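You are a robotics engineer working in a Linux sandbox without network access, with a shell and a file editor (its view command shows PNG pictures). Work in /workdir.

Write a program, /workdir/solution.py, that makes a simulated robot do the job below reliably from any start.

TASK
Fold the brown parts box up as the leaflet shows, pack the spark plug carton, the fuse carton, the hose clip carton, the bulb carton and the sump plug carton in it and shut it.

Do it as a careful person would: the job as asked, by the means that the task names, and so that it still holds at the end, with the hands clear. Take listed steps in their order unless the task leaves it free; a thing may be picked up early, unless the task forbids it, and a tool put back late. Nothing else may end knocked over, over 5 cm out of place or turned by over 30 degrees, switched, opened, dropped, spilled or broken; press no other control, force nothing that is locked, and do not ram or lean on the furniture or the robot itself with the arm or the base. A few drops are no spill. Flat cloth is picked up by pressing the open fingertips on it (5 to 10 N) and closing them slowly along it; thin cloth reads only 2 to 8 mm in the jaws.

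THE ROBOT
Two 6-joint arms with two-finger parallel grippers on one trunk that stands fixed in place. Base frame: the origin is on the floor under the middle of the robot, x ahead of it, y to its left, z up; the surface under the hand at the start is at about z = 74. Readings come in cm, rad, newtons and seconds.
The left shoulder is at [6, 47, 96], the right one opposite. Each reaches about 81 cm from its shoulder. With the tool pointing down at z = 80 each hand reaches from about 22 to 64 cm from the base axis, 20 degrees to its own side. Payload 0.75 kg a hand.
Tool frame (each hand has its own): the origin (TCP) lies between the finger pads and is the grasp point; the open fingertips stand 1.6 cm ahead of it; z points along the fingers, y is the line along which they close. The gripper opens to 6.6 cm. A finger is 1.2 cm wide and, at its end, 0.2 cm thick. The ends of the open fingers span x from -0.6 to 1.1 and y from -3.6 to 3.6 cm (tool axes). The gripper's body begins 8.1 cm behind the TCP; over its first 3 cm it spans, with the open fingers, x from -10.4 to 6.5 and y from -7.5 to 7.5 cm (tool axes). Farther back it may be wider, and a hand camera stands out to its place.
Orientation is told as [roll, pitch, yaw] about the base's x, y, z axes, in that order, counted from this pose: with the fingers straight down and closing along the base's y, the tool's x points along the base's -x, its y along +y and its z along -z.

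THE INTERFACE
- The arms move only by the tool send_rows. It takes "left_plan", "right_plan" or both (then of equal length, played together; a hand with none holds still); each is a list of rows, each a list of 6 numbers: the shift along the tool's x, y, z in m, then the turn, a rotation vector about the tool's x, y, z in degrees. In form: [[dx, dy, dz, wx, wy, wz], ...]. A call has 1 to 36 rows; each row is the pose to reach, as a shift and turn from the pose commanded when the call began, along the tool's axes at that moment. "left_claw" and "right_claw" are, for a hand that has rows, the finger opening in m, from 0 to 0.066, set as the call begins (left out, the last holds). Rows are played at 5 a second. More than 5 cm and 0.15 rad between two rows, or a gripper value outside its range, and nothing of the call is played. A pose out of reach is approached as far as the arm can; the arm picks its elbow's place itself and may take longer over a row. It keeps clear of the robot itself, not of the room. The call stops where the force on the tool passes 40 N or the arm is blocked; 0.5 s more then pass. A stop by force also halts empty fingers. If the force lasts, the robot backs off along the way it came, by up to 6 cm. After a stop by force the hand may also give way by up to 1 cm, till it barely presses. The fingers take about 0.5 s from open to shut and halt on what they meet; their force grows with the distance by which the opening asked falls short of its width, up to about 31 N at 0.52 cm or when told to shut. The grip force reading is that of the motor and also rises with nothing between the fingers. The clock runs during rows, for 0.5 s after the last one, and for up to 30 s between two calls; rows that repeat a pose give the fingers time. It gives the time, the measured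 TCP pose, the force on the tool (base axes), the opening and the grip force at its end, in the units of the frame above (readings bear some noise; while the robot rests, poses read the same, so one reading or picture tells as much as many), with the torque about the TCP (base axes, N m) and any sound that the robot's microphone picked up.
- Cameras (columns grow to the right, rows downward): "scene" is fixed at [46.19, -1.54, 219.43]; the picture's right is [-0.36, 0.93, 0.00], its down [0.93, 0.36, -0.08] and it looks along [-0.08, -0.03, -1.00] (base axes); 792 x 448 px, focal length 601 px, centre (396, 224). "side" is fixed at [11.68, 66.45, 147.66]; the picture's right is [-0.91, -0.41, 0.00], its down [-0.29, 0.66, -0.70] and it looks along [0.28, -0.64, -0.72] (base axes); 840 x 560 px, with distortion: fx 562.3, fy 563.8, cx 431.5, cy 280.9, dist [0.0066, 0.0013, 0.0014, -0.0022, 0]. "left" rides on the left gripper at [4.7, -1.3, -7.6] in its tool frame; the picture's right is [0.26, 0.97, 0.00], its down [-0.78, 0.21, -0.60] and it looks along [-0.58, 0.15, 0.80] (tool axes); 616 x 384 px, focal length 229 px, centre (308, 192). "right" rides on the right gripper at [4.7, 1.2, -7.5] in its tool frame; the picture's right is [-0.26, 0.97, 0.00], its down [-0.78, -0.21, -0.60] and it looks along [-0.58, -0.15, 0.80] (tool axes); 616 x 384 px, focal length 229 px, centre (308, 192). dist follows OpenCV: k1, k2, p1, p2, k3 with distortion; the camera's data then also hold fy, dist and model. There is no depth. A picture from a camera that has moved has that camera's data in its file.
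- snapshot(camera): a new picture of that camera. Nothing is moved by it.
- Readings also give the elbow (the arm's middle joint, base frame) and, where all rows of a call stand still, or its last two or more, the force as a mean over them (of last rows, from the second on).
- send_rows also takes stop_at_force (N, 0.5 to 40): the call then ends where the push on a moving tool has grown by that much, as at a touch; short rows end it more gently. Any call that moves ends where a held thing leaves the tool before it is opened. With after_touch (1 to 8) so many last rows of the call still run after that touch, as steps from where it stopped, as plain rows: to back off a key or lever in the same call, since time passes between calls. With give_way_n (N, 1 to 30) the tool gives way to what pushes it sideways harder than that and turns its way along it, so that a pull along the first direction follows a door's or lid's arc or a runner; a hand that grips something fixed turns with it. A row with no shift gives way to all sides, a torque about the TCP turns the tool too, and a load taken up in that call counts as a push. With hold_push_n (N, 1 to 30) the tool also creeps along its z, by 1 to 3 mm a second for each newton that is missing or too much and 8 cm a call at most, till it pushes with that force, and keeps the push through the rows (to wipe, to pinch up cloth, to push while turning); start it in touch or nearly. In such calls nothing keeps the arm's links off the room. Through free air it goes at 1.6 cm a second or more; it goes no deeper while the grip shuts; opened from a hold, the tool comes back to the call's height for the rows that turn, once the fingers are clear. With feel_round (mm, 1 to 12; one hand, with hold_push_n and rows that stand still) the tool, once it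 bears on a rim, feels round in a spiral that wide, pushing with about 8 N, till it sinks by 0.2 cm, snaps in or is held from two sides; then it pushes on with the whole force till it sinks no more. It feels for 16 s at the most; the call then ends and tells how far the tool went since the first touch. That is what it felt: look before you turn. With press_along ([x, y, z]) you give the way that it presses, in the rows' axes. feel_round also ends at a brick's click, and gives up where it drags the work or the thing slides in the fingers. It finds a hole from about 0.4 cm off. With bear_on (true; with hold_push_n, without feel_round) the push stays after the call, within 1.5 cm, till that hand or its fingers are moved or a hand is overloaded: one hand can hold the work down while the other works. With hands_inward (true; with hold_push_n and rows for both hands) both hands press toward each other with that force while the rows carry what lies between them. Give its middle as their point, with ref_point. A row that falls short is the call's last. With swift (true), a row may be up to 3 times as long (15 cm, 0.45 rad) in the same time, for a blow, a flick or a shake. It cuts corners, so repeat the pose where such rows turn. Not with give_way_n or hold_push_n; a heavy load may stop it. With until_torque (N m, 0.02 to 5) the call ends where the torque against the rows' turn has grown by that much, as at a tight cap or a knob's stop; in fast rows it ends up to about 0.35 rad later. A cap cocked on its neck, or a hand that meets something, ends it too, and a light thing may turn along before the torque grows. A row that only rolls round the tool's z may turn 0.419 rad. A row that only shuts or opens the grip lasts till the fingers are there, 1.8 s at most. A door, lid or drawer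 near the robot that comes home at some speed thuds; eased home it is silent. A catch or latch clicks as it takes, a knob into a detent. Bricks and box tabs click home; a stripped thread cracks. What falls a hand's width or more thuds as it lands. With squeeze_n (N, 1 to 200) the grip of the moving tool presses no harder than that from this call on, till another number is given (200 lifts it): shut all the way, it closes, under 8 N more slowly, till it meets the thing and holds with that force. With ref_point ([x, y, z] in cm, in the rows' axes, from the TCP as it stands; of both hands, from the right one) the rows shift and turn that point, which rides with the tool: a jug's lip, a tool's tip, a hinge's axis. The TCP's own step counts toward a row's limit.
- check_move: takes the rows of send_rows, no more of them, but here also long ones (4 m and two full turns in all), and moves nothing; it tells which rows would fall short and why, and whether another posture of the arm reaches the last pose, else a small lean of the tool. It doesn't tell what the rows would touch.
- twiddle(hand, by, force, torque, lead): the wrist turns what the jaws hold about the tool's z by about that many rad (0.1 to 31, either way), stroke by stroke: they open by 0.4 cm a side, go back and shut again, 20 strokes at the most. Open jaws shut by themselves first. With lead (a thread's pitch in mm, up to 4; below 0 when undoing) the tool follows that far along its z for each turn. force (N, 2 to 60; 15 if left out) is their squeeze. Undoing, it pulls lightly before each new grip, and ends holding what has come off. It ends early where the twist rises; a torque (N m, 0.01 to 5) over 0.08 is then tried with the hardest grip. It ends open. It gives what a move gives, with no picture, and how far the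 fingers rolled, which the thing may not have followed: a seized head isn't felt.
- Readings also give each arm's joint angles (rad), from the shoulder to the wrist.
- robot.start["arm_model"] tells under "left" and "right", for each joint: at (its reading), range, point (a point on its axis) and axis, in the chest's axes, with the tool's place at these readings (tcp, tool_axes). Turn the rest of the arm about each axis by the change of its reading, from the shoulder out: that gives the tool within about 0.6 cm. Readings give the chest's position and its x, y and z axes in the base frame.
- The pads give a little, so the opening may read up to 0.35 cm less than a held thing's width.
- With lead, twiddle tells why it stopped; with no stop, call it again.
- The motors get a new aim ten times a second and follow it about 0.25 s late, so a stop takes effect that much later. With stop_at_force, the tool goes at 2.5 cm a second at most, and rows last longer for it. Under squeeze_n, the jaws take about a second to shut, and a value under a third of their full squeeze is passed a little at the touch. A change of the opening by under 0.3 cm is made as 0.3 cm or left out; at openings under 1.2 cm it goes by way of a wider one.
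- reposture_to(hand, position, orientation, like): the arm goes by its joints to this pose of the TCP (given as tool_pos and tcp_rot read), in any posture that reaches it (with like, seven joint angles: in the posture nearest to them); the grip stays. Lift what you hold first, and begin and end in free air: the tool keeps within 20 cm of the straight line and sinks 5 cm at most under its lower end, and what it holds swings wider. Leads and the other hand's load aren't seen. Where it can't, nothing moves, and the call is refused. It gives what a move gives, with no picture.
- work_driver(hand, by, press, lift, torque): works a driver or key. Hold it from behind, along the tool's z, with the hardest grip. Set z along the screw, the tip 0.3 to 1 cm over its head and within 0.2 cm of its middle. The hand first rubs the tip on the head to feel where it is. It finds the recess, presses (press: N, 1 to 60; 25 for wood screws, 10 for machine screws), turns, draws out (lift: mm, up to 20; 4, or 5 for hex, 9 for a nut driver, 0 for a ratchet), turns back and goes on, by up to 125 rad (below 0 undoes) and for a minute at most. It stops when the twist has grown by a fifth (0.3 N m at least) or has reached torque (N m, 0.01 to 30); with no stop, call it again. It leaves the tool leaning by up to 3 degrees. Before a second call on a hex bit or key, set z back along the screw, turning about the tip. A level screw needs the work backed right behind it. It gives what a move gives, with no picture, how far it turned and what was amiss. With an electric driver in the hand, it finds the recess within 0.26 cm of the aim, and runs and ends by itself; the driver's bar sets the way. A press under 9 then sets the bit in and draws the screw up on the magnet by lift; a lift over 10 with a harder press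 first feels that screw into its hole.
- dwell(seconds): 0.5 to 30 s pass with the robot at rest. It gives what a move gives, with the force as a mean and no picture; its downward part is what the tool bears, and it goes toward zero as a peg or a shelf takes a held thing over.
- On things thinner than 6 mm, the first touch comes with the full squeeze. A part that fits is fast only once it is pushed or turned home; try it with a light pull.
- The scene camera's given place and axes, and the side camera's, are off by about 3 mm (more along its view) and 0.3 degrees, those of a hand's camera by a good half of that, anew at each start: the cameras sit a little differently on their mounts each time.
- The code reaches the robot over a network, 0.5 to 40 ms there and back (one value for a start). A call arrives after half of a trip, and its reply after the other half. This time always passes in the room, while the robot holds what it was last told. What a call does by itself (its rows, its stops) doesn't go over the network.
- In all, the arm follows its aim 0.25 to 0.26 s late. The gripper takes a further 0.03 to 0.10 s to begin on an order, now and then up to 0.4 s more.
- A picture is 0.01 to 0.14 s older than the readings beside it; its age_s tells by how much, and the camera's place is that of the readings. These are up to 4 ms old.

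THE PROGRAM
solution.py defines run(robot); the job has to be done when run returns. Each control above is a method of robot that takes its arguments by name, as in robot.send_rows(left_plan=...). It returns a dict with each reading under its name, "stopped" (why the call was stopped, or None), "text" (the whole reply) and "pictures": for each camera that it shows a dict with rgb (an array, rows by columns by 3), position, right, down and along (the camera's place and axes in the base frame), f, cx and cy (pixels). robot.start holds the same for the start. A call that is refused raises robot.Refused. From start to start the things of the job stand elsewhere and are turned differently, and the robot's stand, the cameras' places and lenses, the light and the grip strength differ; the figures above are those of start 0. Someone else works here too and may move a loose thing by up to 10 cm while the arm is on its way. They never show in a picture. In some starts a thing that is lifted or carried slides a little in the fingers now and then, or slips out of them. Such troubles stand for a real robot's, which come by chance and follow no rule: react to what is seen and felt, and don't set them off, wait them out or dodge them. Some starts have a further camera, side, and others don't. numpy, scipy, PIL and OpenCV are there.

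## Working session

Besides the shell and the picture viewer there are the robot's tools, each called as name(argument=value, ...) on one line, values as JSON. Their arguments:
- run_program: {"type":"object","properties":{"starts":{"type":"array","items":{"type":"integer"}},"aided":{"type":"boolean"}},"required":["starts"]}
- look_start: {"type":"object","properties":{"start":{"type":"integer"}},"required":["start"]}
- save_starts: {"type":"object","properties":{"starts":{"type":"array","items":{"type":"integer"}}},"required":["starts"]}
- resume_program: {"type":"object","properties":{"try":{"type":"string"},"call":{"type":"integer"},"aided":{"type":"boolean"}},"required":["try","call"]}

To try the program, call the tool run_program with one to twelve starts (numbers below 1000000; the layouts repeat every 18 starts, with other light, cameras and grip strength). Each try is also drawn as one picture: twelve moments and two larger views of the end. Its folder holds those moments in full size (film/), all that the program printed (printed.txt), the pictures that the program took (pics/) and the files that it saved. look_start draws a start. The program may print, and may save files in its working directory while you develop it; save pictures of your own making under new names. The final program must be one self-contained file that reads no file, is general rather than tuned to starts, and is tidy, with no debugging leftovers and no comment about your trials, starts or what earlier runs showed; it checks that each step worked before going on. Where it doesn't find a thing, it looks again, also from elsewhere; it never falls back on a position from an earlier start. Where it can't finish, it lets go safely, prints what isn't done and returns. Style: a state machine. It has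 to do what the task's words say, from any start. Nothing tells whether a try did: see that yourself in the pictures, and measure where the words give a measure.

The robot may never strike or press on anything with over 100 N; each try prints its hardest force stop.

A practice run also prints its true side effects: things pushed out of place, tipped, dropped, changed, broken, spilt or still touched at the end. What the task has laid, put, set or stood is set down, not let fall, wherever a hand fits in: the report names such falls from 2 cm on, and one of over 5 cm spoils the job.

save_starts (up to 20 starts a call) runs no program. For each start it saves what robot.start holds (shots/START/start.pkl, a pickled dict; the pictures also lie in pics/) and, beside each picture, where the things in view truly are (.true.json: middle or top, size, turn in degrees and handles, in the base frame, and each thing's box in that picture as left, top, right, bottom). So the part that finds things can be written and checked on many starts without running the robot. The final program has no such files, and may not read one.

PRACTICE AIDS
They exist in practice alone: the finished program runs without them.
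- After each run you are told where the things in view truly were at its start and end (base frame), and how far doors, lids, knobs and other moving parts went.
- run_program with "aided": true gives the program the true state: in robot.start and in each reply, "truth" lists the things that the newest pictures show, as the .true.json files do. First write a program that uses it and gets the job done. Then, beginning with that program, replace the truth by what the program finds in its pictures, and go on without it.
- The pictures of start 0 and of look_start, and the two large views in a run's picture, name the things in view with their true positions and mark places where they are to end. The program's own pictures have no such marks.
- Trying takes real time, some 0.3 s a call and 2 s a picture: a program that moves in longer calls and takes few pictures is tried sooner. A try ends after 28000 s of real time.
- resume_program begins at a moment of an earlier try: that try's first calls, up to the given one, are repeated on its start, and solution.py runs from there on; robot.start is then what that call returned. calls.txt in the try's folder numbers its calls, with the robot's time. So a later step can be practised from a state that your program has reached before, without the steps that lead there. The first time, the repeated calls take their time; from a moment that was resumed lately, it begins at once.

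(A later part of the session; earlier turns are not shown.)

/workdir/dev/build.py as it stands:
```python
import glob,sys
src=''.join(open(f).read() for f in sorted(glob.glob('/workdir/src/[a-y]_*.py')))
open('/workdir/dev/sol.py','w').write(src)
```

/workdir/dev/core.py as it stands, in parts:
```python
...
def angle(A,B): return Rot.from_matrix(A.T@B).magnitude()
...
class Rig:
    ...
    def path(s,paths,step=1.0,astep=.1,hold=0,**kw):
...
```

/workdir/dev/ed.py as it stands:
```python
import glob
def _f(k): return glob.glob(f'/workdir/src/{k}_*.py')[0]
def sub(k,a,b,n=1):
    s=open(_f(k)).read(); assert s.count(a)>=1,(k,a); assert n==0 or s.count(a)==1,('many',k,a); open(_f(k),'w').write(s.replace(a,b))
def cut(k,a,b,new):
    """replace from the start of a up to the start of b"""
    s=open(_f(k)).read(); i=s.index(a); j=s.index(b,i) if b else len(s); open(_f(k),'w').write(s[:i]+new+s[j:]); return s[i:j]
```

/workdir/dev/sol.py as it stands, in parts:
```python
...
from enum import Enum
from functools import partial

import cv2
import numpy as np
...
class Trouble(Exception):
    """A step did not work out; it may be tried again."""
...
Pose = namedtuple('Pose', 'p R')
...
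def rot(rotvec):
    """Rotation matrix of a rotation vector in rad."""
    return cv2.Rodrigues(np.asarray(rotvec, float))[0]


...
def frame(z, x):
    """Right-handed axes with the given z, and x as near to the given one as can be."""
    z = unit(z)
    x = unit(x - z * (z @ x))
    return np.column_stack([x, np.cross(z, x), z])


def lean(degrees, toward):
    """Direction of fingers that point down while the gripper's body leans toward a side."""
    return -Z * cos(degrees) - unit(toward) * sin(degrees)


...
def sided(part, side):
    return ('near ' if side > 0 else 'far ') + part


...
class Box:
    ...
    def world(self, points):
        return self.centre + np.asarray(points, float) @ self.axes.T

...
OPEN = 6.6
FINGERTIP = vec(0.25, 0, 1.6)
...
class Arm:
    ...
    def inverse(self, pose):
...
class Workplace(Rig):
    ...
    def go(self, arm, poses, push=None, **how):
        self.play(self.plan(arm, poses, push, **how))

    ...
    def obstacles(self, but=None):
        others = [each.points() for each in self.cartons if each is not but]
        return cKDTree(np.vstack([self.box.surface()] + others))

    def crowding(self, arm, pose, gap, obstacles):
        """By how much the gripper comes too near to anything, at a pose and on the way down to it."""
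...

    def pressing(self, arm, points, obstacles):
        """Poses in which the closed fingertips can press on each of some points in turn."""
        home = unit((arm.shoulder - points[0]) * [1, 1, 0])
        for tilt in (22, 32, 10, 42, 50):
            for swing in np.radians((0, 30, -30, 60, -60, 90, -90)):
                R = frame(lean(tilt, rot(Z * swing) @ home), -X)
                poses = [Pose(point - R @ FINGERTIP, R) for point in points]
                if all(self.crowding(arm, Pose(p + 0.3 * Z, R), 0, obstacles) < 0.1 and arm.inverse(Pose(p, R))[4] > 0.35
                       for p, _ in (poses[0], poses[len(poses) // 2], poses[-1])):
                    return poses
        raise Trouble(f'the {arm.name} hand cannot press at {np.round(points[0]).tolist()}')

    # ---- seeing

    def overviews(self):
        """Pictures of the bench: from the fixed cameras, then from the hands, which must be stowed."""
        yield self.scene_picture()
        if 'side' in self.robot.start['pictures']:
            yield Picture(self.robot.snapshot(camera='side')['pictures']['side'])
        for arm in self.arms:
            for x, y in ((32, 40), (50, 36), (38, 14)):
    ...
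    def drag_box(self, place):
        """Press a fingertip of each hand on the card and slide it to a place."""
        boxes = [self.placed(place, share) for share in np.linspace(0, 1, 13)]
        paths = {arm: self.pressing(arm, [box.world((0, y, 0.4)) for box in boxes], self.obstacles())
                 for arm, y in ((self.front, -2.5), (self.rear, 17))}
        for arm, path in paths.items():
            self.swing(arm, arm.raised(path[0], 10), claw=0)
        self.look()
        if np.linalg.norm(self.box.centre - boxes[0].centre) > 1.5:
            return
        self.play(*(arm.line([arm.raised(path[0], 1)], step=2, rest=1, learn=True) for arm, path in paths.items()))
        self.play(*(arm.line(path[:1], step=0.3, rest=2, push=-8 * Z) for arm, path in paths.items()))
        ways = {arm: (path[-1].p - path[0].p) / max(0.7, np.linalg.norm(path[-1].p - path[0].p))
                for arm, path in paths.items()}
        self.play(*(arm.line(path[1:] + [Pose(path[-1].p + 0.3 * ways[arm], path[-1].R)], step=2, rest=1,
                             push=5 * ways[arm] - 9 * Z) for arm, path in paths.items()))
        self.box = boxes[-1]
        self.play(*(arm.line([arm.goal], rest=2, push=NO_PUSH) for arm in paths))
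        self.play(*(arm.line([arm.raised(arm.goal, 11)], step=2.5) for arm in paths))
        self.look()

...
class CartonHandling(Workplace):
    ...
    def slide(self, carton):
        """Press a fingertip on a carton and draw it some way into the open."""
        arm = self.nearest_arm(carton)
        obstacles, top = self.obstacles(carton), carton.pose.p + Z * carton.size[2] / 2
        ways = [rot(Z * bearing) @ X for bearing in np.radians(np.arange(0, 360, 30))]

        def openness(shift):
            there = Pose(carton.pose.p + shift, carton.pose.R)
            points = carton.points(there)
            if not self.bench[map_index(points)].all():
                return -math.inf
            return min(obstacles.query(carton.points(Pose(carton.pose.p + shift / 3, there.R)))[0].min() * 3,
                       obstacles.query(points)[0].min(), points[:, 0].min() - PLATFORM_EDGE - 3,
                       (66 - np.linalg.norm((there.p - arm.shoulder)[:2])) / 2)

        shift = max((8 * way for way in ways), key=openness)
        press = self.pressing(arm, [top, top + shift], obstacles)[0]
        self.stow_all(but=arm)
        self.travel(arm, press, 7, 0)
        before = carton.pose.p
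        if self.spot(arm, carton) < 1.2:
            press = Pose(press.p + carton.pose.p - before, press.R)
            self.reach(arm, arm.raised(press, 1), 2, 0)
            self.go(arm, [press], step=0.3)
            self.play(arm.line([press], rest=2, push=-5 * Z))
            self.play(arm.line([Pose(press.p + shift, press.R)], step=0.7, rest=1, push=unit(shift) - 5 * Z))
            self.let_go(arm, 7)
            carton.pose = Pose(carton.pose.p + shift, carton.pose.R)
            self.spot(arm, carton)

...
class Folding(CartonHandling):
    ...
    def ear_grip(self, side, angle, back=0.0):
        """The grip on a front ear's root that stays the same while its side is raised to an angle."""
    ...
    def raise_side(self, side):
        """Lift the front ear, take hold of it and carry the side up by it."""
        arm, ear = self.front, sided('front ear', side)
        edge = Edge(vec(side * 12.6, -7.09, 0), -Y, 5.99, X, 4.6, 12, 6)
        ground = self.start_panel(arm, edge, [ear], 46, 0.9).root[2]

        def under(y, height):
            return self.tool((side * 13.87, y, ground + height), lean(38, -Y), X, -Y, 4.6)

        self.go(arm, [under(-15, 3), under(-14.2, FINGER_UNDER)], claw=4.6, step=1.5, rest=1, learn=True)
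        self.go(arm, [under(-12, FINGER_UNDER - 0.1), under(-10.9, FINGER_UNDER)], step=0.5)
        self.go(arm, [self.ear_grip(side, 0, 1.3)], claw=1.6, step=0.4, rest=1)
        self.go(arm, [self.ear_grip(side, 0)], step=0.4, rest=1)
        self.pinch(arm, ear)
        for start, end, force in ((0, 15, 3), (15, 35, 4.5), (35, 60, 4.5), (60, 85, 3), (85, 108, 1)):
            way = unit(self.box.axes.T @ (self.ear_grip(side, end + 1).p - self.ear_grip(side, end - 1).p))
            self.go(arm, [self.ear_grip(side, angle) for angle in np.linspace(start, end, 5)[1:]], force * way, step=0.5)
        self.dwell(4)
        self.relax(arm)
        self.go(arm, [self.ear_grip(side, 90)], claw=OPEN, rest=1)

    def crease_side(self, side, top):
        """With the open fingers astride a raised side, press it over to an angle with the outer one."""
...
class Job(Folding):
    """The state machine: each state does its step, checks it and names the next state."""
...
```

```bash
cd /workdir/dev; python - <<'EOF'
from ed import *
cut('d',"        paths = {arm: self.pressing(","        for arm, path in paths.items():\n            self.swing","""        obstacles = self.obstacles()
        paths = {arm: self.pressing(arm, [[box.world((0, y, 0.4)) for box in boxes] for y in choices], obstacles)
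                 for arm, choices in ((self.front, (-15, -10, -3)), (self.rear, (24, 17, 10)))}
""")
cut('d',"    def pressing(","    # ---- seeing",'''    def pressing(self, arm, tracks, obstacles):
        """Poses in which the closed fingertips press along the first of some tracks that they can."""
        for points, tilt, swing in product(tracks, (22, 32, 10, 42, 50), (0, 30, -30, 60, -60, 90, -90)):
            R = frame(lean(tilt, rot(Z * math.radians(swing)) @ (arm.shoulder - points[0]) * [1, 1, 0]), -X)
            poses = [Pose(point - R @ FINGERTIP, R) for point in points]
            if all(self.crowding(arm, Pose(p + 0.3 * Z, R), 0, obstacles) < 0.1 and arm.inverse(Pose(p, R))[4] > 0.35
                   for p, _ in (poses[0], poses[len(poses) // 2], poses[-1])):
                return poses
        raise Trouble(f'the {arm.name} hand cannot press at {np.round(tracks[0][0]).tolist()}')

''')
sub('e',"self.pressing(arm, [top, top + shift], obstacles)","self.pressing(arm, [[top, top + shift]], obstacles)")
sub('a',"from functools import partial\n","from functools import partial\nfrom itertools import product\n")
sub('d',"push=5 * ways[arm] - 9 * Z","push=5 * ways[arm] - 11 * Z")
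sub('f',"""        self.go(arm, [self.ear_grip(side, 90)], claw=OPEN, rest=1)
""","""        self.go(arm, [self.ear_grip(side, 90)], claw=OPEN, rest=1)
        self.box.angle[sided('back ear', side)] = -27  # it has trailed on the table
""")
EOF
python build.py; python dry2.py 0 14 13 7 | cut -c1-200; grep -n "back_ears" ../runs/053_start2/out.txt
cat > ../solution.py <<'EOF'
import sys; sys.path.insert(0,'/workdir/dev')
from devjob import *
@practice
def run(g):
    Job.TRIES=1
    g.run()
EOF
```

```text
start 14
   sides t 216 apart 3.6 low 3.4 plat 1.5 leaf 62.5 q1 0.99 cart 3.3 
        leaf ring_box_to:1269 clear_room:1264 set_aside:1222 transfer:1178 set_down:1191 row 5/8
The box is folded, packed and shut.
  t 931 calls 465 pics 102 cpu 22 ['spark plug:l:0.2', 'fuse:l:0.2', 'hose clip:l:0.1', 'bulb:r:0.3', 'spark plug:l:1.6', 'fuse:l:2.3', 'hose clip:l:0.9', 'bulb:r:1.2', 'sump plug:r:1.4']
start 13
   sides t 210 apart 3.6 low 3.4 plat 0.9 leaf 59.1 q1 0.96 cart 4.5 
        plat sides:1699 bring_box_to:1269 clear_room:1264 set_aside:1223 slide:1248 row 3/4
The box is folded, packed and shut.
  t 909 calls 453 pics 102 cpu 24 ['fuse:l:0.0', 'SLIDE hose clip', 'hose clip:l:0.3', 'SLIDE spark plug', 'spark plug:l:4.8', 'fuse:l:2.2', 'hose clip:l:1.1', 'bulb:r:1.3', 'sump plug:r:1.4']
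start 7
The box is folded, packed and shut.
  t 908 calls 449 pics 100 cpu 26 ['fuse:l:0.4', 'bulb:r:0.1', 'sump plug:r:0.2', 'spark plug:l:4.6', 'fuse:l:3.0', 'hose clip:l:1.4', 'bulb:r:1.1', 'sump plug:r:1.5']
46:back_ears @231 t=439
```

run_program(starts=[2,7,9,14,13,0], aided=true)

```text
start 2: the program ran to its end; ended at 312 s after 160 calls; force stops 0; side effects: none; picture: runs/054_start2/film.png
truly, at the start (base frame, cm): brown parts box middle [41.0, 2.0, 74.1], turned 172.0 degrees; spark plug carton middle [27.0, 41.8, 75.1], turned 19.0 degrees; brown parts box inside top [40.9, 1.8, 74.3], turned 172.0 degrees; fuse carton middle [42.8, 44.6, 75.0], turned 35.0 degrees; hose clip carton middle [54.2, 31.7, 75.2], turned 151.0 degrees; bulb carton middle [44.2, -41.0, 75.1], turned -85.0 degrees; sump plug carton middle [33.6, -35.9, 75.1], turned 161.0 degrees; brown parts box back wall middle [39.5, -8.0, 74.1], turned to -0.0 degrees (shut 90.0, open 0.0); brown parts box right back ear middle [26.9, -6.1, 74.1], turned to 0.0 degrees (shut 90.0, open 0.0); brown parts box right side middle [28.3, 3.8, 74.1], turned to 0.0 degrees (shut 90.0, open 0.0); brown parts box lid middle [38.2, -17.5, 74.1], turned to -0.0 degrees (shut 90.0, open 0.0); brown parts box right lid wing middle [26.5, -16.1, 74.1], turned to 0.0 degrees (shut 90.0, open 0.0); brown parts box inner wall middle [43.3, 17.8, 74.1], turned to -0.0 degrees (shut 90.0, open 0.0); brown parts box right front ear middle [29.7, 13.7, 74.1], turned to -0.0 degrees (shut 90.0, open 0.0); brown parts box wall top middle [42.9, 14.9, 74.1], turned to -0.0 degrees (shut 90.0, open 0.0); brown parts box left back ear middle [52.2, -9.8, 74.1], turned to 0.0 degrees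 (shut 90.0, open 0.0)
truly, at the end (base frame, cm): brown parts box middle [40.7, 3.9, 74.2], turned -179.0 degrees; spark plug carton middle [27.0, 41.8, 75.1], turned 19.0 degrees; brown parts box inside top [40.7, 3.7, 74.3], turned -179.0 degrees; fuse carton middle [42.8, 44.6, 75.0], turned 35.0 degrees; hose clip carton middle [54.2, 31.7, 75.2], turned 151.0 degrees; bulb carton middle [44.2, -41.0, 75.1], turned -85.0 degrees; sump plug carton middle [33.6, -35.9, 75.1], turned 161.0 degrees; amber lens middle [37.8, 76.2, 75.9], turned -90.0 degrees; clear lens middle [37.8, 85.9, 75.9], turned -90.0 degrees; chrome bezel middle [48.8, 84.6, 76.0], turned -90.0 degrees; red lens middle [37.8, 95.6, 75.9], turned -90.0 degrees; bezel rest middle [48.8, 84.6, 74.8], turned -90.0 degrees
truly, parts that move: brown parts box back wall turns from 90 (shut) to 0 (open) degrees: -0 at the start, -3.1 to 0.1 on the way, -0 at the end; brown parts box right back ear turns from 90 (shut) to 0 (open) degrees: 0 at the start, -61.3 to 0.1 on the way, -32.6 at the end; brown parts box right side turns from 90 (shut) to 0 (open) degrees: 0 at the start, 0 to 155.6 on the way, 92 at the end; brown parts box lid turns from 90 (shut) to 0 (open) degrees: -0 at the start, -0.1 to 2.3 on the way, 0 at the end; brown parts box right lid wing turns from 90 (shut) to 0 (open) degrees: 0 at the start, 0 to 0.3 on the way, 0.3 at the end; brown parts box inner wall turns from 90 (shut) to 0 (open) degrees: -0 at the start, -0 to 0.2 on the way, 0.1 at the end; brown parts box right front ear turns from 90 (shut) to 0 (open) degrees: -0 at the start, -58.9 to 51.6 on the way, -31.6 at the end; brown parts box wall top turns from 90 (shut) to 0 (open) degrees: -0 at the start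, -0.2 to -0 on the way, -0.1 at the end

start 7: the program ran to its end; ended at 477 s after 257 calls; force stops 0; side effects: none; picture: runs/054_start7/film.png
truly, at the start (base frame, cm): brown parts box middle [44.1, -9.6, 74.1], turned 27.0 degrees; spark plug carton middle [49.1, 45.0, 75.1], turned 159.0 degrees; brown parts box inside top [44.0, -9.5, 74.3], turned 27.0 degrees; fuse carton middle [33.7, 30.1, 75.0], turned -106.0 degrees; hose clip carton middle [59.2, 26.5, 75.2], turned -25.0 degrees; bulb carton middle [26.6, -30.2, 75.1], turned -145.0 degrees; sump plug carton middle [45.2, -35.9, 75.1], turned 61.0 degrees; brown parts box left front ear middle [37.2, -24.4, 74.1], turned to -0.0 degrees (shut 90.0, open 0.0); brown parts box left side middle [32.7, -15.5, 74.1], turned to 0.0 degrees (shut 90.0, open 0.0); brown parts box front wall middle [48.6, -18.6, 74.1], turned to -0.0 degrees (shut 90.0, open 0.0); brown parts box wall top middle [50.0, -21.3, 74.1], turned to -0.0 degrees (shut 90.0, open 0.0); brown parts box inner wall middle [51.3, -23.9, 74.1], turned to -0.0 degrees (shut 90.0, open 0.0); brown parts box left back ear middle [28.1, -6.5, 74.1], turned to 0.0 degrees (shut 90.0, open 0.0); brown parts box lid flap middle [31.0, 16.0, 74.1], turned to 0.0 degrees (shut 90.0, open 0.0); brown parts box left lid wing middle [24.6, 2.8, 74.1], turned to 0.0 degrees (shut 90.0, open 0.0); brown parts box lid middle [35.2, 7.9, 74.1], turned to 0.0 degrees (shut 90.0, open 0.0)
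truly, at the end (base frame, cm): brown parts box middle [39.0, -10.8, 74.2], turned 8.0 degrees; spark plug carton middle [49.1, 45.0, 75.1], turned 159.0 degrees; brown parts box inside top [39.0, -10.6, 74.3], turned 8.0 degrees; fuse carton middle [27.6, 44.3, 75.0], turned -101.0 degrees; hose clip carton middle [59.2, 26.5, 75.2], turned -25.0 degrees; bulb carton middle [26.6, -30.2, 75.1], turned -145.0 degrees; sump plug carton middle [47.8, -35.5, 75.1], turned 63.0 degrees
truly, parts that move: brown parts box left front ear turns from 90 (shut) to 0 (open) degrees: -0 at the start, -58.8 to 151 on the way, 89.5 at the end; brown parts box left side turns from 90 (shut) to 0 (open) degrees: 0 at the start, 0 to 154.9 on the way, 90 at the end; brown parts box front wall turns from 90 (shut) to 0 (open) degrees: -0 at the start, -0 to 90.5 on the way, 87.7 at the end; brown parts box wall top turns from 90 (shut) to 0 (open) degrees: -0 at the start, -0.2 to 97.9 on the way, 86.1 at the end; brown parts box inner wall turns from 90 (shut) to 0 (open) degrees: -0 at the start, -0.5 to 68.9 on the way, 58 at the end; brown parts box left back ear turns from 90 (shut) to 0 (open) degrees: 0 at the start, -58.8 to 0.2 on the way, -30.7 at the end; brown parts box lid flap turns from 90 (shut) to 0 (open) degrees: 0 at the start, 0 to 0.3 on the way, 0.2 at the end; brown parts box left lid wing turns from 90 (shut) to 0 (open) degrees: 0 at the start, 0 to 0.2 on the way, 0.2 at the end

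start 9: the program ran to its end; ended at 530 s after 298 calls; force stops 0; side effects: none; picture: runs/054_start9/film.png
truly, at the start (base frame, cm): brown parts box middle [43.3, 3.7, 74.1], turned 171.0 degrees; spark plug carton middle [26.3, 44.3, 75.1], turned 0.0 degrees; brown parts box inside top [43.3, 3.6, 74.3], turned 171.0 degrees; fuse carton middle [36.9, 43.5, 75.0], turned 117.0 degrees; hose clip carton middle [42.2, 33.8, 75.2], turned 141.0 degrees; bulb carton middle [50.1, -31.8, 75.1], turned 116.0 degrees; sump plug carton middle [65.7, -33.5, 75.1], turned 178.0 degrees; brown parts box right back ear middle [29.2, -4.3, 74.1], turned to 0.0 degrees (shut 90.0, open 0.0); brown parts box right front ear middle [32.1, 15.5, 74.1], turned to -0.0 degrees (shut 90.0, open 0.0); brown parts box right lid wing middle [28.8, -14.3, 74.1], turned to 0.0 degrees (shut 90.0, open 0.0); brown parts box right side middle [30.6, 5.6, 74.1], turned to 0.0 degrees (shut 90.0, open 0.0); brown parts box inner wall middle [45.7, 19.6, 74.1], turned to -0.0 degrees (shut 90.0, open 0.0); brown parts box wall top middle [45.3, 16.6, 74.1], turned to -0.0 degrees (shut 90.0, open 0.0); brown parts box back wall middle [41.8, -6.2, 74.1], turned to -0.0 degrees (shut 90.0, open 0.0); brown parts box front wall middle [44.8, 13.7, 74.1], turned to -0.0 degrees (shut 90.0, open 0.0); brown parts box lid middle [40.4, -15.7, 74.1], turned to -0.0 degrees (shut 90.0, open 0.0)
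truly, at the end (base frame, cm): brown parts box middle [41.2, 4.3, 74.2], turned -177.0 degrees; spark plug carton middle [26.3, 44.3, 75.1], turned 0.0 degrees; brown parts box inside top [41.3, 4.2, 74.3], turned -177.0 degrees; fuse carton middle [36.9, 43.5, 75.0], turned 117.0 degrees; hose clip carton middle [48.4, 32.0, 75.2], turned 139.0 degrees; bulb carton middle [50.7, -36.0, 75.1], turned 117.0 degrees; sump plug carton middle [65.7, -33.5, 75.1], turned 178.0 degrees; amber lens middle [37.8, 76.2, 75.9], turned -90.0 degrees; clear lens middle [37.8, 85.9, 75.9], turned -90.0 degrees; chrome bezel middle [48.8, 84.6, 76.0], turned -90.0 degrees
truly, parts that move: brown parts box right back ear turns from 90 (shut) to 0 (open) degrees: 0 at the start, -58.1 to 0.1 on the way, -29.8 at the end; brown parts box right front ear turns from 90 (shut) to 0 (open) degrees: -0 at the start, -58.1 to 151 on the way, 89.8 at the end; brown parts box right lid wing turns from 90 (shut) to 0 (open) degrees: 0 at the start, 0 to 0.2 on the way, 0.2 at the end; brown parts box right side turns from 90 (shut) to 0 (open) degrees: 0 at the start, -0.1 to 154.7 on the way, 90.5 at the end; brown parts box inner wall turns from 90 (shut) to 0 (open) degrees: -0 at the start, -0 to 138.8 on the way, 78.5 at the end; brown parts box wall top turns from 90 (shut) to 0 (open) degrees: -0 at the start, -0.2 to 69 on the way, 38.2 at the end; brown parts box back wall turns from 90 (shut) to 0 (open) degrees: -0 at the start, -2.4 to 0.3 on the way, 0 at the end; brown parts box front wall turns from 90 (shut) to 0 (open) degrees: -0 at the start, -0 to 90.6 on the way, 52.2 at the end

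start 14: the program ran to its end; ended at 403 s after 238 calls; force stops 0; side effects: none; picture: runs/054_start14/film.png
truly, at the start (base frame, cm): brown parts box middle [35.1, -3.8, 74.1], turned 145.0 degrees; spark plug carton middle [29.3, 34.5, 75.1], turned -163.0 degrees; brown parts box inside top [35.0, -4.0, 74.3], turned 145.0 degrees; fuse carton middle [32.2, 22.2, 75.0], turned 117.0 degrees; hose clip carton middle [56.1, 22.1, 75.2], turned 164.0 degrees; bulb carton middle [35.2, -42.4, 75.1], turned 135.0 degrees; sump plug carton middle [56.4, -46.1, 75.1], turned 38.0 degrees; brown parts box right front ear middle [30.4, 11.7, 74.1], turned to -0.0 degrees (shut 90.0, open 0.0); brown parts box back wall middle [29.3, -12.1, 74.1], turned to -0.0 degrees (shut 90.0, open 0.0); brown parts box lid middle [23.8, -19.9, 74.1], turned to -0.0 degrees (shut 90.0, open 0.0); brown parts box left back ear middle [39.8, -19.4, 74.1], turned to 0.0 degrees (shut 90.0, open 0.0); brown parts box wall top middle [42.6, 6.9, 74.1], turned to -0.0 degrees (shut 90.0, open 0.0); brown parts box front wall middle [40.9, 4.4, 74.1], turned to -0.0 degrees (shut 90.0, open 0.0); brown parts box inner wall middle [44.3, 9.3, 74.1], turned to -0.0 degrees (shut 90.0, open 0.0); brown parts box left lid wing middle [33.2, -26.9, 74.1], turned to 0.0 degrees (shut 90.0, open 0.0); brown parts box right side middle [24.6, 3.5, 74.1], turned to 0.0 degrees (shut 90.0, open 0.0)
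truly, at the end (base frame, cm): brown parts box middle [40.4, 3.5, 74.2], turned -180.0 degrees; spark plug carton middle [49.8, 35.5, 75.1], turned -164.0 degrees; brown parts box inside top [40.4, 3.3, 74.3], turned -180.0 degrees; fuse carton middle [29.6, 41.7, 75.0], turned 117.0 degrees; hose clip carton middle [59.7, 39.3, 75.2], turned 165.0 degrees; bulb carton middle [35.2, -42.4, 75.1], turned 135.0 degrees; sump plug carton middle [56.4, -46.1, 75.1], turned 38.0 degrees; amber lens middle [37.8, 66.2, 75.9], turned -90.0 degrees; clear lens middle [37.8, 75.9, 75.9], turned -90.0 degrees; red lens middle [37.8, 85.6, 75.9], turned -90.0 degrees; chrome bezel middle [48.8, 74.6, 76.0], turned -90.0 degrees; bezel rest middle [48.8, 74.6, 74.8], turned -90.0 degrees
truly, parts that move: brown parts box right front ear turns from 90 (shut) to 0 (open) degrees: -0 at the start, -57.9 to 51.6 on the way, -29.9 at the end; brown parts box back wall turns from 90 (shut) to 0 (open) degrees: -0 at the start, -1.4 to 0.2 on the way, -0.2 at the end; brown parts box lid turns from 90 (shut) to 0 (open) degrees: -0 at the start, -0.2 to 1.1 on the way, 0.2 at the end; brown parts box left back ear turns from 90 (shut) to 0 (open) degrees: 0 at the start, -69.7 to 0.2 on the way, -36.1 at the end; brown parts box wall top turns from 90 (shut) to 0 (open) degrees: -0 at the start, -0.1 to 0.2 on the way, 0.2 at the end; brown parts box front wall turns from 90 (shut) to 0 (open) degrees: -0 at the start, -0 to 0.7 on the way, 0.4 at the end; brown parts box inner wall turns from 90 (shut) to 0 (open) degrees: -0 at the start, -0 to 0.2 on the way, 0.1 at the end; brown parts box left lid wing turns from 90 (shut) to 0 (open) degrees: 0 at the start, 0 to 0.5 on the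 way, 0.4 at the end

start 13: the program ran to its end; ended at 407 s after 239 calls; force stops 0; side effects: none; picture: runs/054_start13/film.png
truly, at the start (base frame, cm): brown parts box middle [41.0, -6.7, 74.1], turned 158.0 degrees; spark plug carton middle [63.8, 8.3, 75.1], turned -98.0 degrees; brown parts box inside top [41.0, -6.9, 74.3], turned 158.0 degrees; fuse carton middle [45.0, 23.2, 75.0], turned 165.0 degrees; hose clip carton middle [21.8, 28.9, 75.2], turned -90.0 degrees; bulb carton middle [42.5, -44.6, 75.1], turned 72.0 degrees; sump plug carton middle [25.9, -45.2, 75.1], turned -138.0 degrees; brown parts box left lid wing middle [44.5, -29.6, 74.1], turned to 0.0 degrees (shut 90.0, open 0.0); brown parts box lid middle [33.7, -24.9, 74.1], turned to -0.0 degrees (shut 90.0, open 0.0); brown parts box lid flap middle [30.4, -33.4, 74.1], turned to 0.0 degrees (shut 90.0, open 0.0); brown parts box left back ear middle [49.2, -20.8, 74.1], turned to 0.0 degrees (shut 90.0, open 0.0); brown parts box back wall middle [37.3, -16.1, 74.1], turned to -0.0 degrees (shut 90.0, open 0.0); brown parts box right front ear middle [32.9, 7.3, 74.1], turned to -0.0 degrees (shut 90.0, open 0.0); brown parts box right side middle [29.1, -2.0, 74.1], turned to 0.0 degrees (shut 90.0, open 0.0); brown parts box right lid wing middle [22.8, -20.9, 74.1], turned to 0.0 degrees (shut 90.0, open 0.0); brown parts box left side middle [52.9, -11.5, 74.1], turned to 0.0 degrees (shut 90.0, open 0.0)
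truly, at the end (base frame, cm): brown parts box middle [40.8, 3.8, 74.2], turned 180.0 degrees; spark plug carton middle [58.0, 34.1, 75.1], turned -104.0 degrees; brown parts box inside top [40.8, 3.6, 74.3], turned 180.0 degrees; fuse carton middle [48.3, 39.8, 75.0], turned 162.0 degrees; hose clip carton middle [21.8, 28.9, 75.2], turned -90.0 degrees; bulb carton middle [42.5, -44.6, 75.1], turned 72.0 degrees; sump plug carton middle [25.9, -45.2, 75.1], turned -138.0 degrees; amber lens middle [37.8, 66.2, 75.9], turned -90.0 degrees; clear lens middle [37.8, 75.9, 75.9], turned -90.0 degrees; chrome bezel middle [48.8, 74.6, 76.0], turned -90.0 degrees; bezel rest middle [48.8, 74.6, 74.8], turned -90.0 degrees
truly, parts that move: brown parts box left lid wing turns from 90 (shut) to 0 (open) degrees: 0 at the start, 0 to 0.2 on the way, 0.2 at the end; brown parts box lid turns from 90 (shut) to 0 (open) degrees: -0 at the start, -0.1 to 0.1 on the way, 0 at the end; brown parts box lid flap turns from 90 (shut) to 0 (open) degrees: 0 at the start, 0 to 0.3 on the way, 0.3 at the end; brown parts box left back ear turns from 90 (shut) to 0 (open) degrees: 0 at the start, -50.5 to 0.2 on the way, -22.6 at the end; brown parts box back wall turns from 90 (shut) to 0 (open) degrees: -0 at the start, -0.1 to 0.1 on the way, -0 at the end; brown parts box right front ear turns from 90 (shut) to 0 (open) degrees: -0 at the start, -58.1 to 51.3 on the way, -31 at the end; brown parts box right side turns from 90 (shut) to 0 (open) degrees: 0 at the start, 0 to 155.2 on the way, 91.8 at the end; brown parts box right lid wing turns from 90 (shut) to 0 (open) degrees: 0 at the start, 0 to 0.4 on the way, 0.4 at the end

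start 0: the program ran to its end; ended at 413 s after 243 calls; force stops 0; side effects: none; picture: runs/054_start0/film.png
truly, at the start (base frame, cm): brown parts box middle [35.1, 8.7, 74.1], turned -168.0 degrees; spark plug carton middle [30.4, 39.1, 75.1], turned -17.0 degrees; brown parts box inside top [35.2, 8.5, 74.3], turned -168.0 degrees; fuse carton middle [55.8, 24.0, 75.0], turned 50.0 degrees; hose clip carton middle [42.0, 37.2, 75.2], turned 148.0 degrees; bulb carton middle [53.6, -29.9, 75.1], turned -71.0 degrees; sump plug carton middle [38.5, -46.0, 75.1], turned -159.0 degrees; brown parts box wall top middle [32.4, 21.5, 74.1], turned to -0.0 degrees (shut 90.0, open 0.0); brown parts box front wall middle [33.0, 18.5, 74.1], turned to -0.0 degrees (shut 90.0, open 0.0); brown parts box inner wall middle [31.8, 24.3, 74.1], turned to -0.0 degrees (shut 90.0, open 0.0); brown parts box left front ear middle [45.6, 21.1, 74.1], turned to -0.0 degrees (shut 90.0, open 0.0); brown parts box right back ear middle [24.7, -3.8, 74.1], turned to 0.0 degrees (shut 90.0, open 0.0); brown parts box right lid wing middle [27.8, -13.3, 74.1], turned to 0.0 degrees (shut 90.0, open 0.0); brown parts box left side middle [47.7, 11.3, 74.1], turned to 0.0 degrees (shut 90.0, open 0.0); brown parts box back wall middle [37.2, -1.2, 74.1], turned to -0.0 degrees (shut 90.0, open 0.0); brown parts box lid middle [39.2, -10.5, 74.1], turned to -0.0 degrees (shut 90.0, open 0.0)
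truly, at the end (base frame, cm): brown parts box middle [41.2, 3.0, 74.2], turned 180.0 degrees; spark plug carton middle [30.7, 43.5, 75.1], turned -17.0 degrees; brown parts box inside top [41.2, 2.8, 74.3], turned 180.0 degrees; fuse carton middle [56.7, 33.2, 75.0], turned 43.0 degrees; hose clip carton middle [42.9, 41.6, 75.2], turned 148.0 degrees; bulb carton middle [55.6, -32.7, 75.1], turned -77.0 degrees; sump plug carton middle [38.5, -46.0, 75.1], turned -159.0 degrees; amber lens middle [37.8, 76.2, 75.9], turned -90.0 degrees; clear lens middle [37.8, 85.9, 75.9], turned -90.0 degrees; chrome bezel middle [48.8, 84.6, 76.0], turned -90.0 degrees; red lens middle [37.8, 95.6, 75.9], turned -90.0 degrees; bezel rest middle [48.8, 84.6, 74.8], turned -90.0 degrees
truly, parts that move: brown parts box wall top turns from 90 (shut) to 0 (open) degrees: -0 at the start, -0.2 to -0 on the way, 0 at the end; brown parts box front wall turns from 90 (shut) to 0 (open) degrees: -0 at the start, -0 to 0.2 on the way, 0.2 at the end; brown parts box inner wall turns from 90 (shut) to 0 (open) degrees: -0 at the start, -0 to 0.2 on the way, 0 at the end; brown parts box left front ear turns from 90 (shut) to 0 (open) degrees: -0 at the start, -60.1 to 150.4 on the way, 87 at the end; brown parts box right back ear turns from 90 (shut) to 0 (open) degrees: 0 at the start, -62 to 0.4 on the way, -33.4 at the end; brown parts box right lid wing turns from 90 (shut) to 0 (open) degrees: 0 at the start, 0 to 0.4 on the way, 0.3 at the end; brown parts box left side turns from 90 (shut) to 0 (open) degrees: 0 at the start, 0 to 155.5 on the way, 89.6 at the end; brown parts box back wall turns from 90 (shut) to 0 (open) degrees: -0 at the start, -2.5 to 0.1 on the way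, -0.3 at the end
```

```bash
cd /workdir/runs; for s in 2 7 9 14 13 0; do echo "== $s"; grep -c drag_box 054_start$s/out.txt; grep -v "^Not done" 054_start$s/out.txt | tail -n 11 | cut -c1-210; done
```

```text
== 2
1
      look@106 box [40.78  4.06] 180.1 err [-0.12  0.16] 0.1 far front ear=27(26.9)
  crease_side[-1, 150] @119 t=221
      look@130 box [40.65  4.08] 180.4 err [-0.15  0.18] 0.4 far side=93(93.6) far front ear=-38(-38.1) far back ear=-28(-38.0)
front_ears @132 t=247
  hold_down['right', 15] @132 t=247
  turn_front_ear[-1, 151] @139 t=258
      look@152 box [40.55  4.2 ] 180.7 err [-0.15  0.2 ] -0.3 far front ear=97(88.4)
  turn_front_ear[1, 151] @152 t=291
Could not turn the front ears in: the left arm cannot reach [28.0, 15.0, 85.0]
come_clear @152 t=291
end @160 t=312 real 419 cpu 18
== 7
1
      look@219 box [40.97 -4.77] 1.4 err [ 0.27 -0.37] -0.6 front=5(1.8) top=0(9.4) inner=4(-0.5)
      look@234 box [41.   -4.77] 1.4 err [ 0.3  -0.37] -0.6 front=40(35.2) top=6(44.7) inner=40(4.9)
  roll_front @234 t=429
   !! call 239 stopped: stopped in row 3 (right hand): the held thing left the tool; the commanded pose is now the measured one | clock: 442.7 left_tool_pos: [40.47, -1.24, 75.08] left_tcp_rot: [-0.482, 0.0, 0.
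   !! call 242 stopped: stopped in row 4 (right hand): the held thing left the tool; the commanded pose is now the measured one | clock: 446.0 left_tool_pos: [40.48, -1.27, 75.08] left_tcp_rot: [-0.48, -0.003, 
   !! call 244 stopped: stopped in row 4 (right hand): the held thing left the tool; the commanded pose is now the measured one | clock: 448.9 left_tool_pos: [40.5, -1.3, 75.06] left_tcp_rot: [-0.48, -0.005, 0.
  latch_front @247 t=452
Could not roll the front wall over the ears: the inner wall is not between the fingers
come_clear @249 t=456
   !! call 257 heard: thud
end @257 t=477 real 655 cpu 24
== 9
2
  raise_front @235 t=408
    start_panel['left', 36, 0.9] @235 t=408
      ground 0.04
      look@248 box [40.34  4.21] 180.0 err [-0.26  0.01] -1.0 front=10(9.4) inner=-2(0.2)
      look@263 box [40.34  4.19] 180.1 err [-0.26 -0.01] -0.9 front=40(40.4) inner=42(47.2)
  roll_front @263 t=458
   !! call 270 stopped: stopped in row 3 (left hand): the held thing left the tool; the commanded pose is now the measured one | clock: 474.9 left_tool_pos: [35.06, 10.96, 79.03] left_tcp_rot: [-0.318, -0.023, 
  latch_front @274 t=479
Could not roll the front wall over the ears: the tabs do not click home
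come_clear @290 t=511
end @298 t=530 real 757 cpu 27
== 14
2
      look@184 box [40.92  4.06] 180.5 err [0.52 0.46] 0.5 far front ear=25(25.0)
  crease_side[-1, 150] @197 t=313
      look@208 box [40.89  4.08] 180.6 err [0.49 0.48] 0.6 far side=93(93.1) far front ear=-36(-36.2) far back ear=-28(-36.1)
front_ears @210 t=339
  hold_down['right', 15] @210 t=339
  turn_front_ear[-1, 151] @215 t=348
      look@230 box [40.93  4.22] 180.5 err [0.53 0.52] 0.5 far front ear=90(87.9) far back ear=-29(-36.1)
  turn_front_ear[1, 151] @230 t=383
Could not turn the front ears in: the left arm cannot reach [28.0, 15.0, 85.0]
come_clear @230 t=383
end @238 t=403 real 550 cpu 20
== 13
2
      look@187 box [40.76  4.  ] 179.2 err [-0.14  0.  ] -0.8 far front ear=27(27.3)
  crease_side[-1, 150] @200 t=320
      look@211 box [40.75  3.94] 179.1 err [-0.05  0.04] -0.9 far side=89(89.6) far front ear=-18(-18.6)
front_ears @213 t=346
  hold_down['right', 15] @213 t=346
  turn_front_ear[-1, 151] @220 t=357
      look@231 box [40.74  4.  ] 179.1 err [-0.06  0.1 ] -0.9 far front ear=91(88.7)
  turn_front_ear[1, 151] @231 t=387
Could not turn the front ears in: the left arm cannot reach [28.0, 16.0, 85.0]
come_clear @231 t=387
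end @239 t=407 real 550 cpu 25
== 0
1
      look@192 box [41.23  3.42] 180.2 err [-0.07  0.52] 1.2 far front ear=25(25.6)
  crease_side[-1, 150] @205 t=327
      look@216 box [41.23  3.46] 180.5 err [0.03 0.56] 0.5 far side=90(91.1) far front ear=-29(-28.0)
front_ears @218 t=353
  hold_down['right', 15] @218 t=353
  turn_front_ear[-1, 151] @223 t=362
      look@235 box [41.17  3.68] 180.8 err [-0.03  0.58] 0.8 far front ear=89(87.0)
  turn_front_ear[1, 151] @235 t=393
Could not turn the front ears in: the left arm cannot reach [28.0, 15.0, 85.0]
come_clear @235 t=393
end @243 t=413 real 541 cpu 21
```

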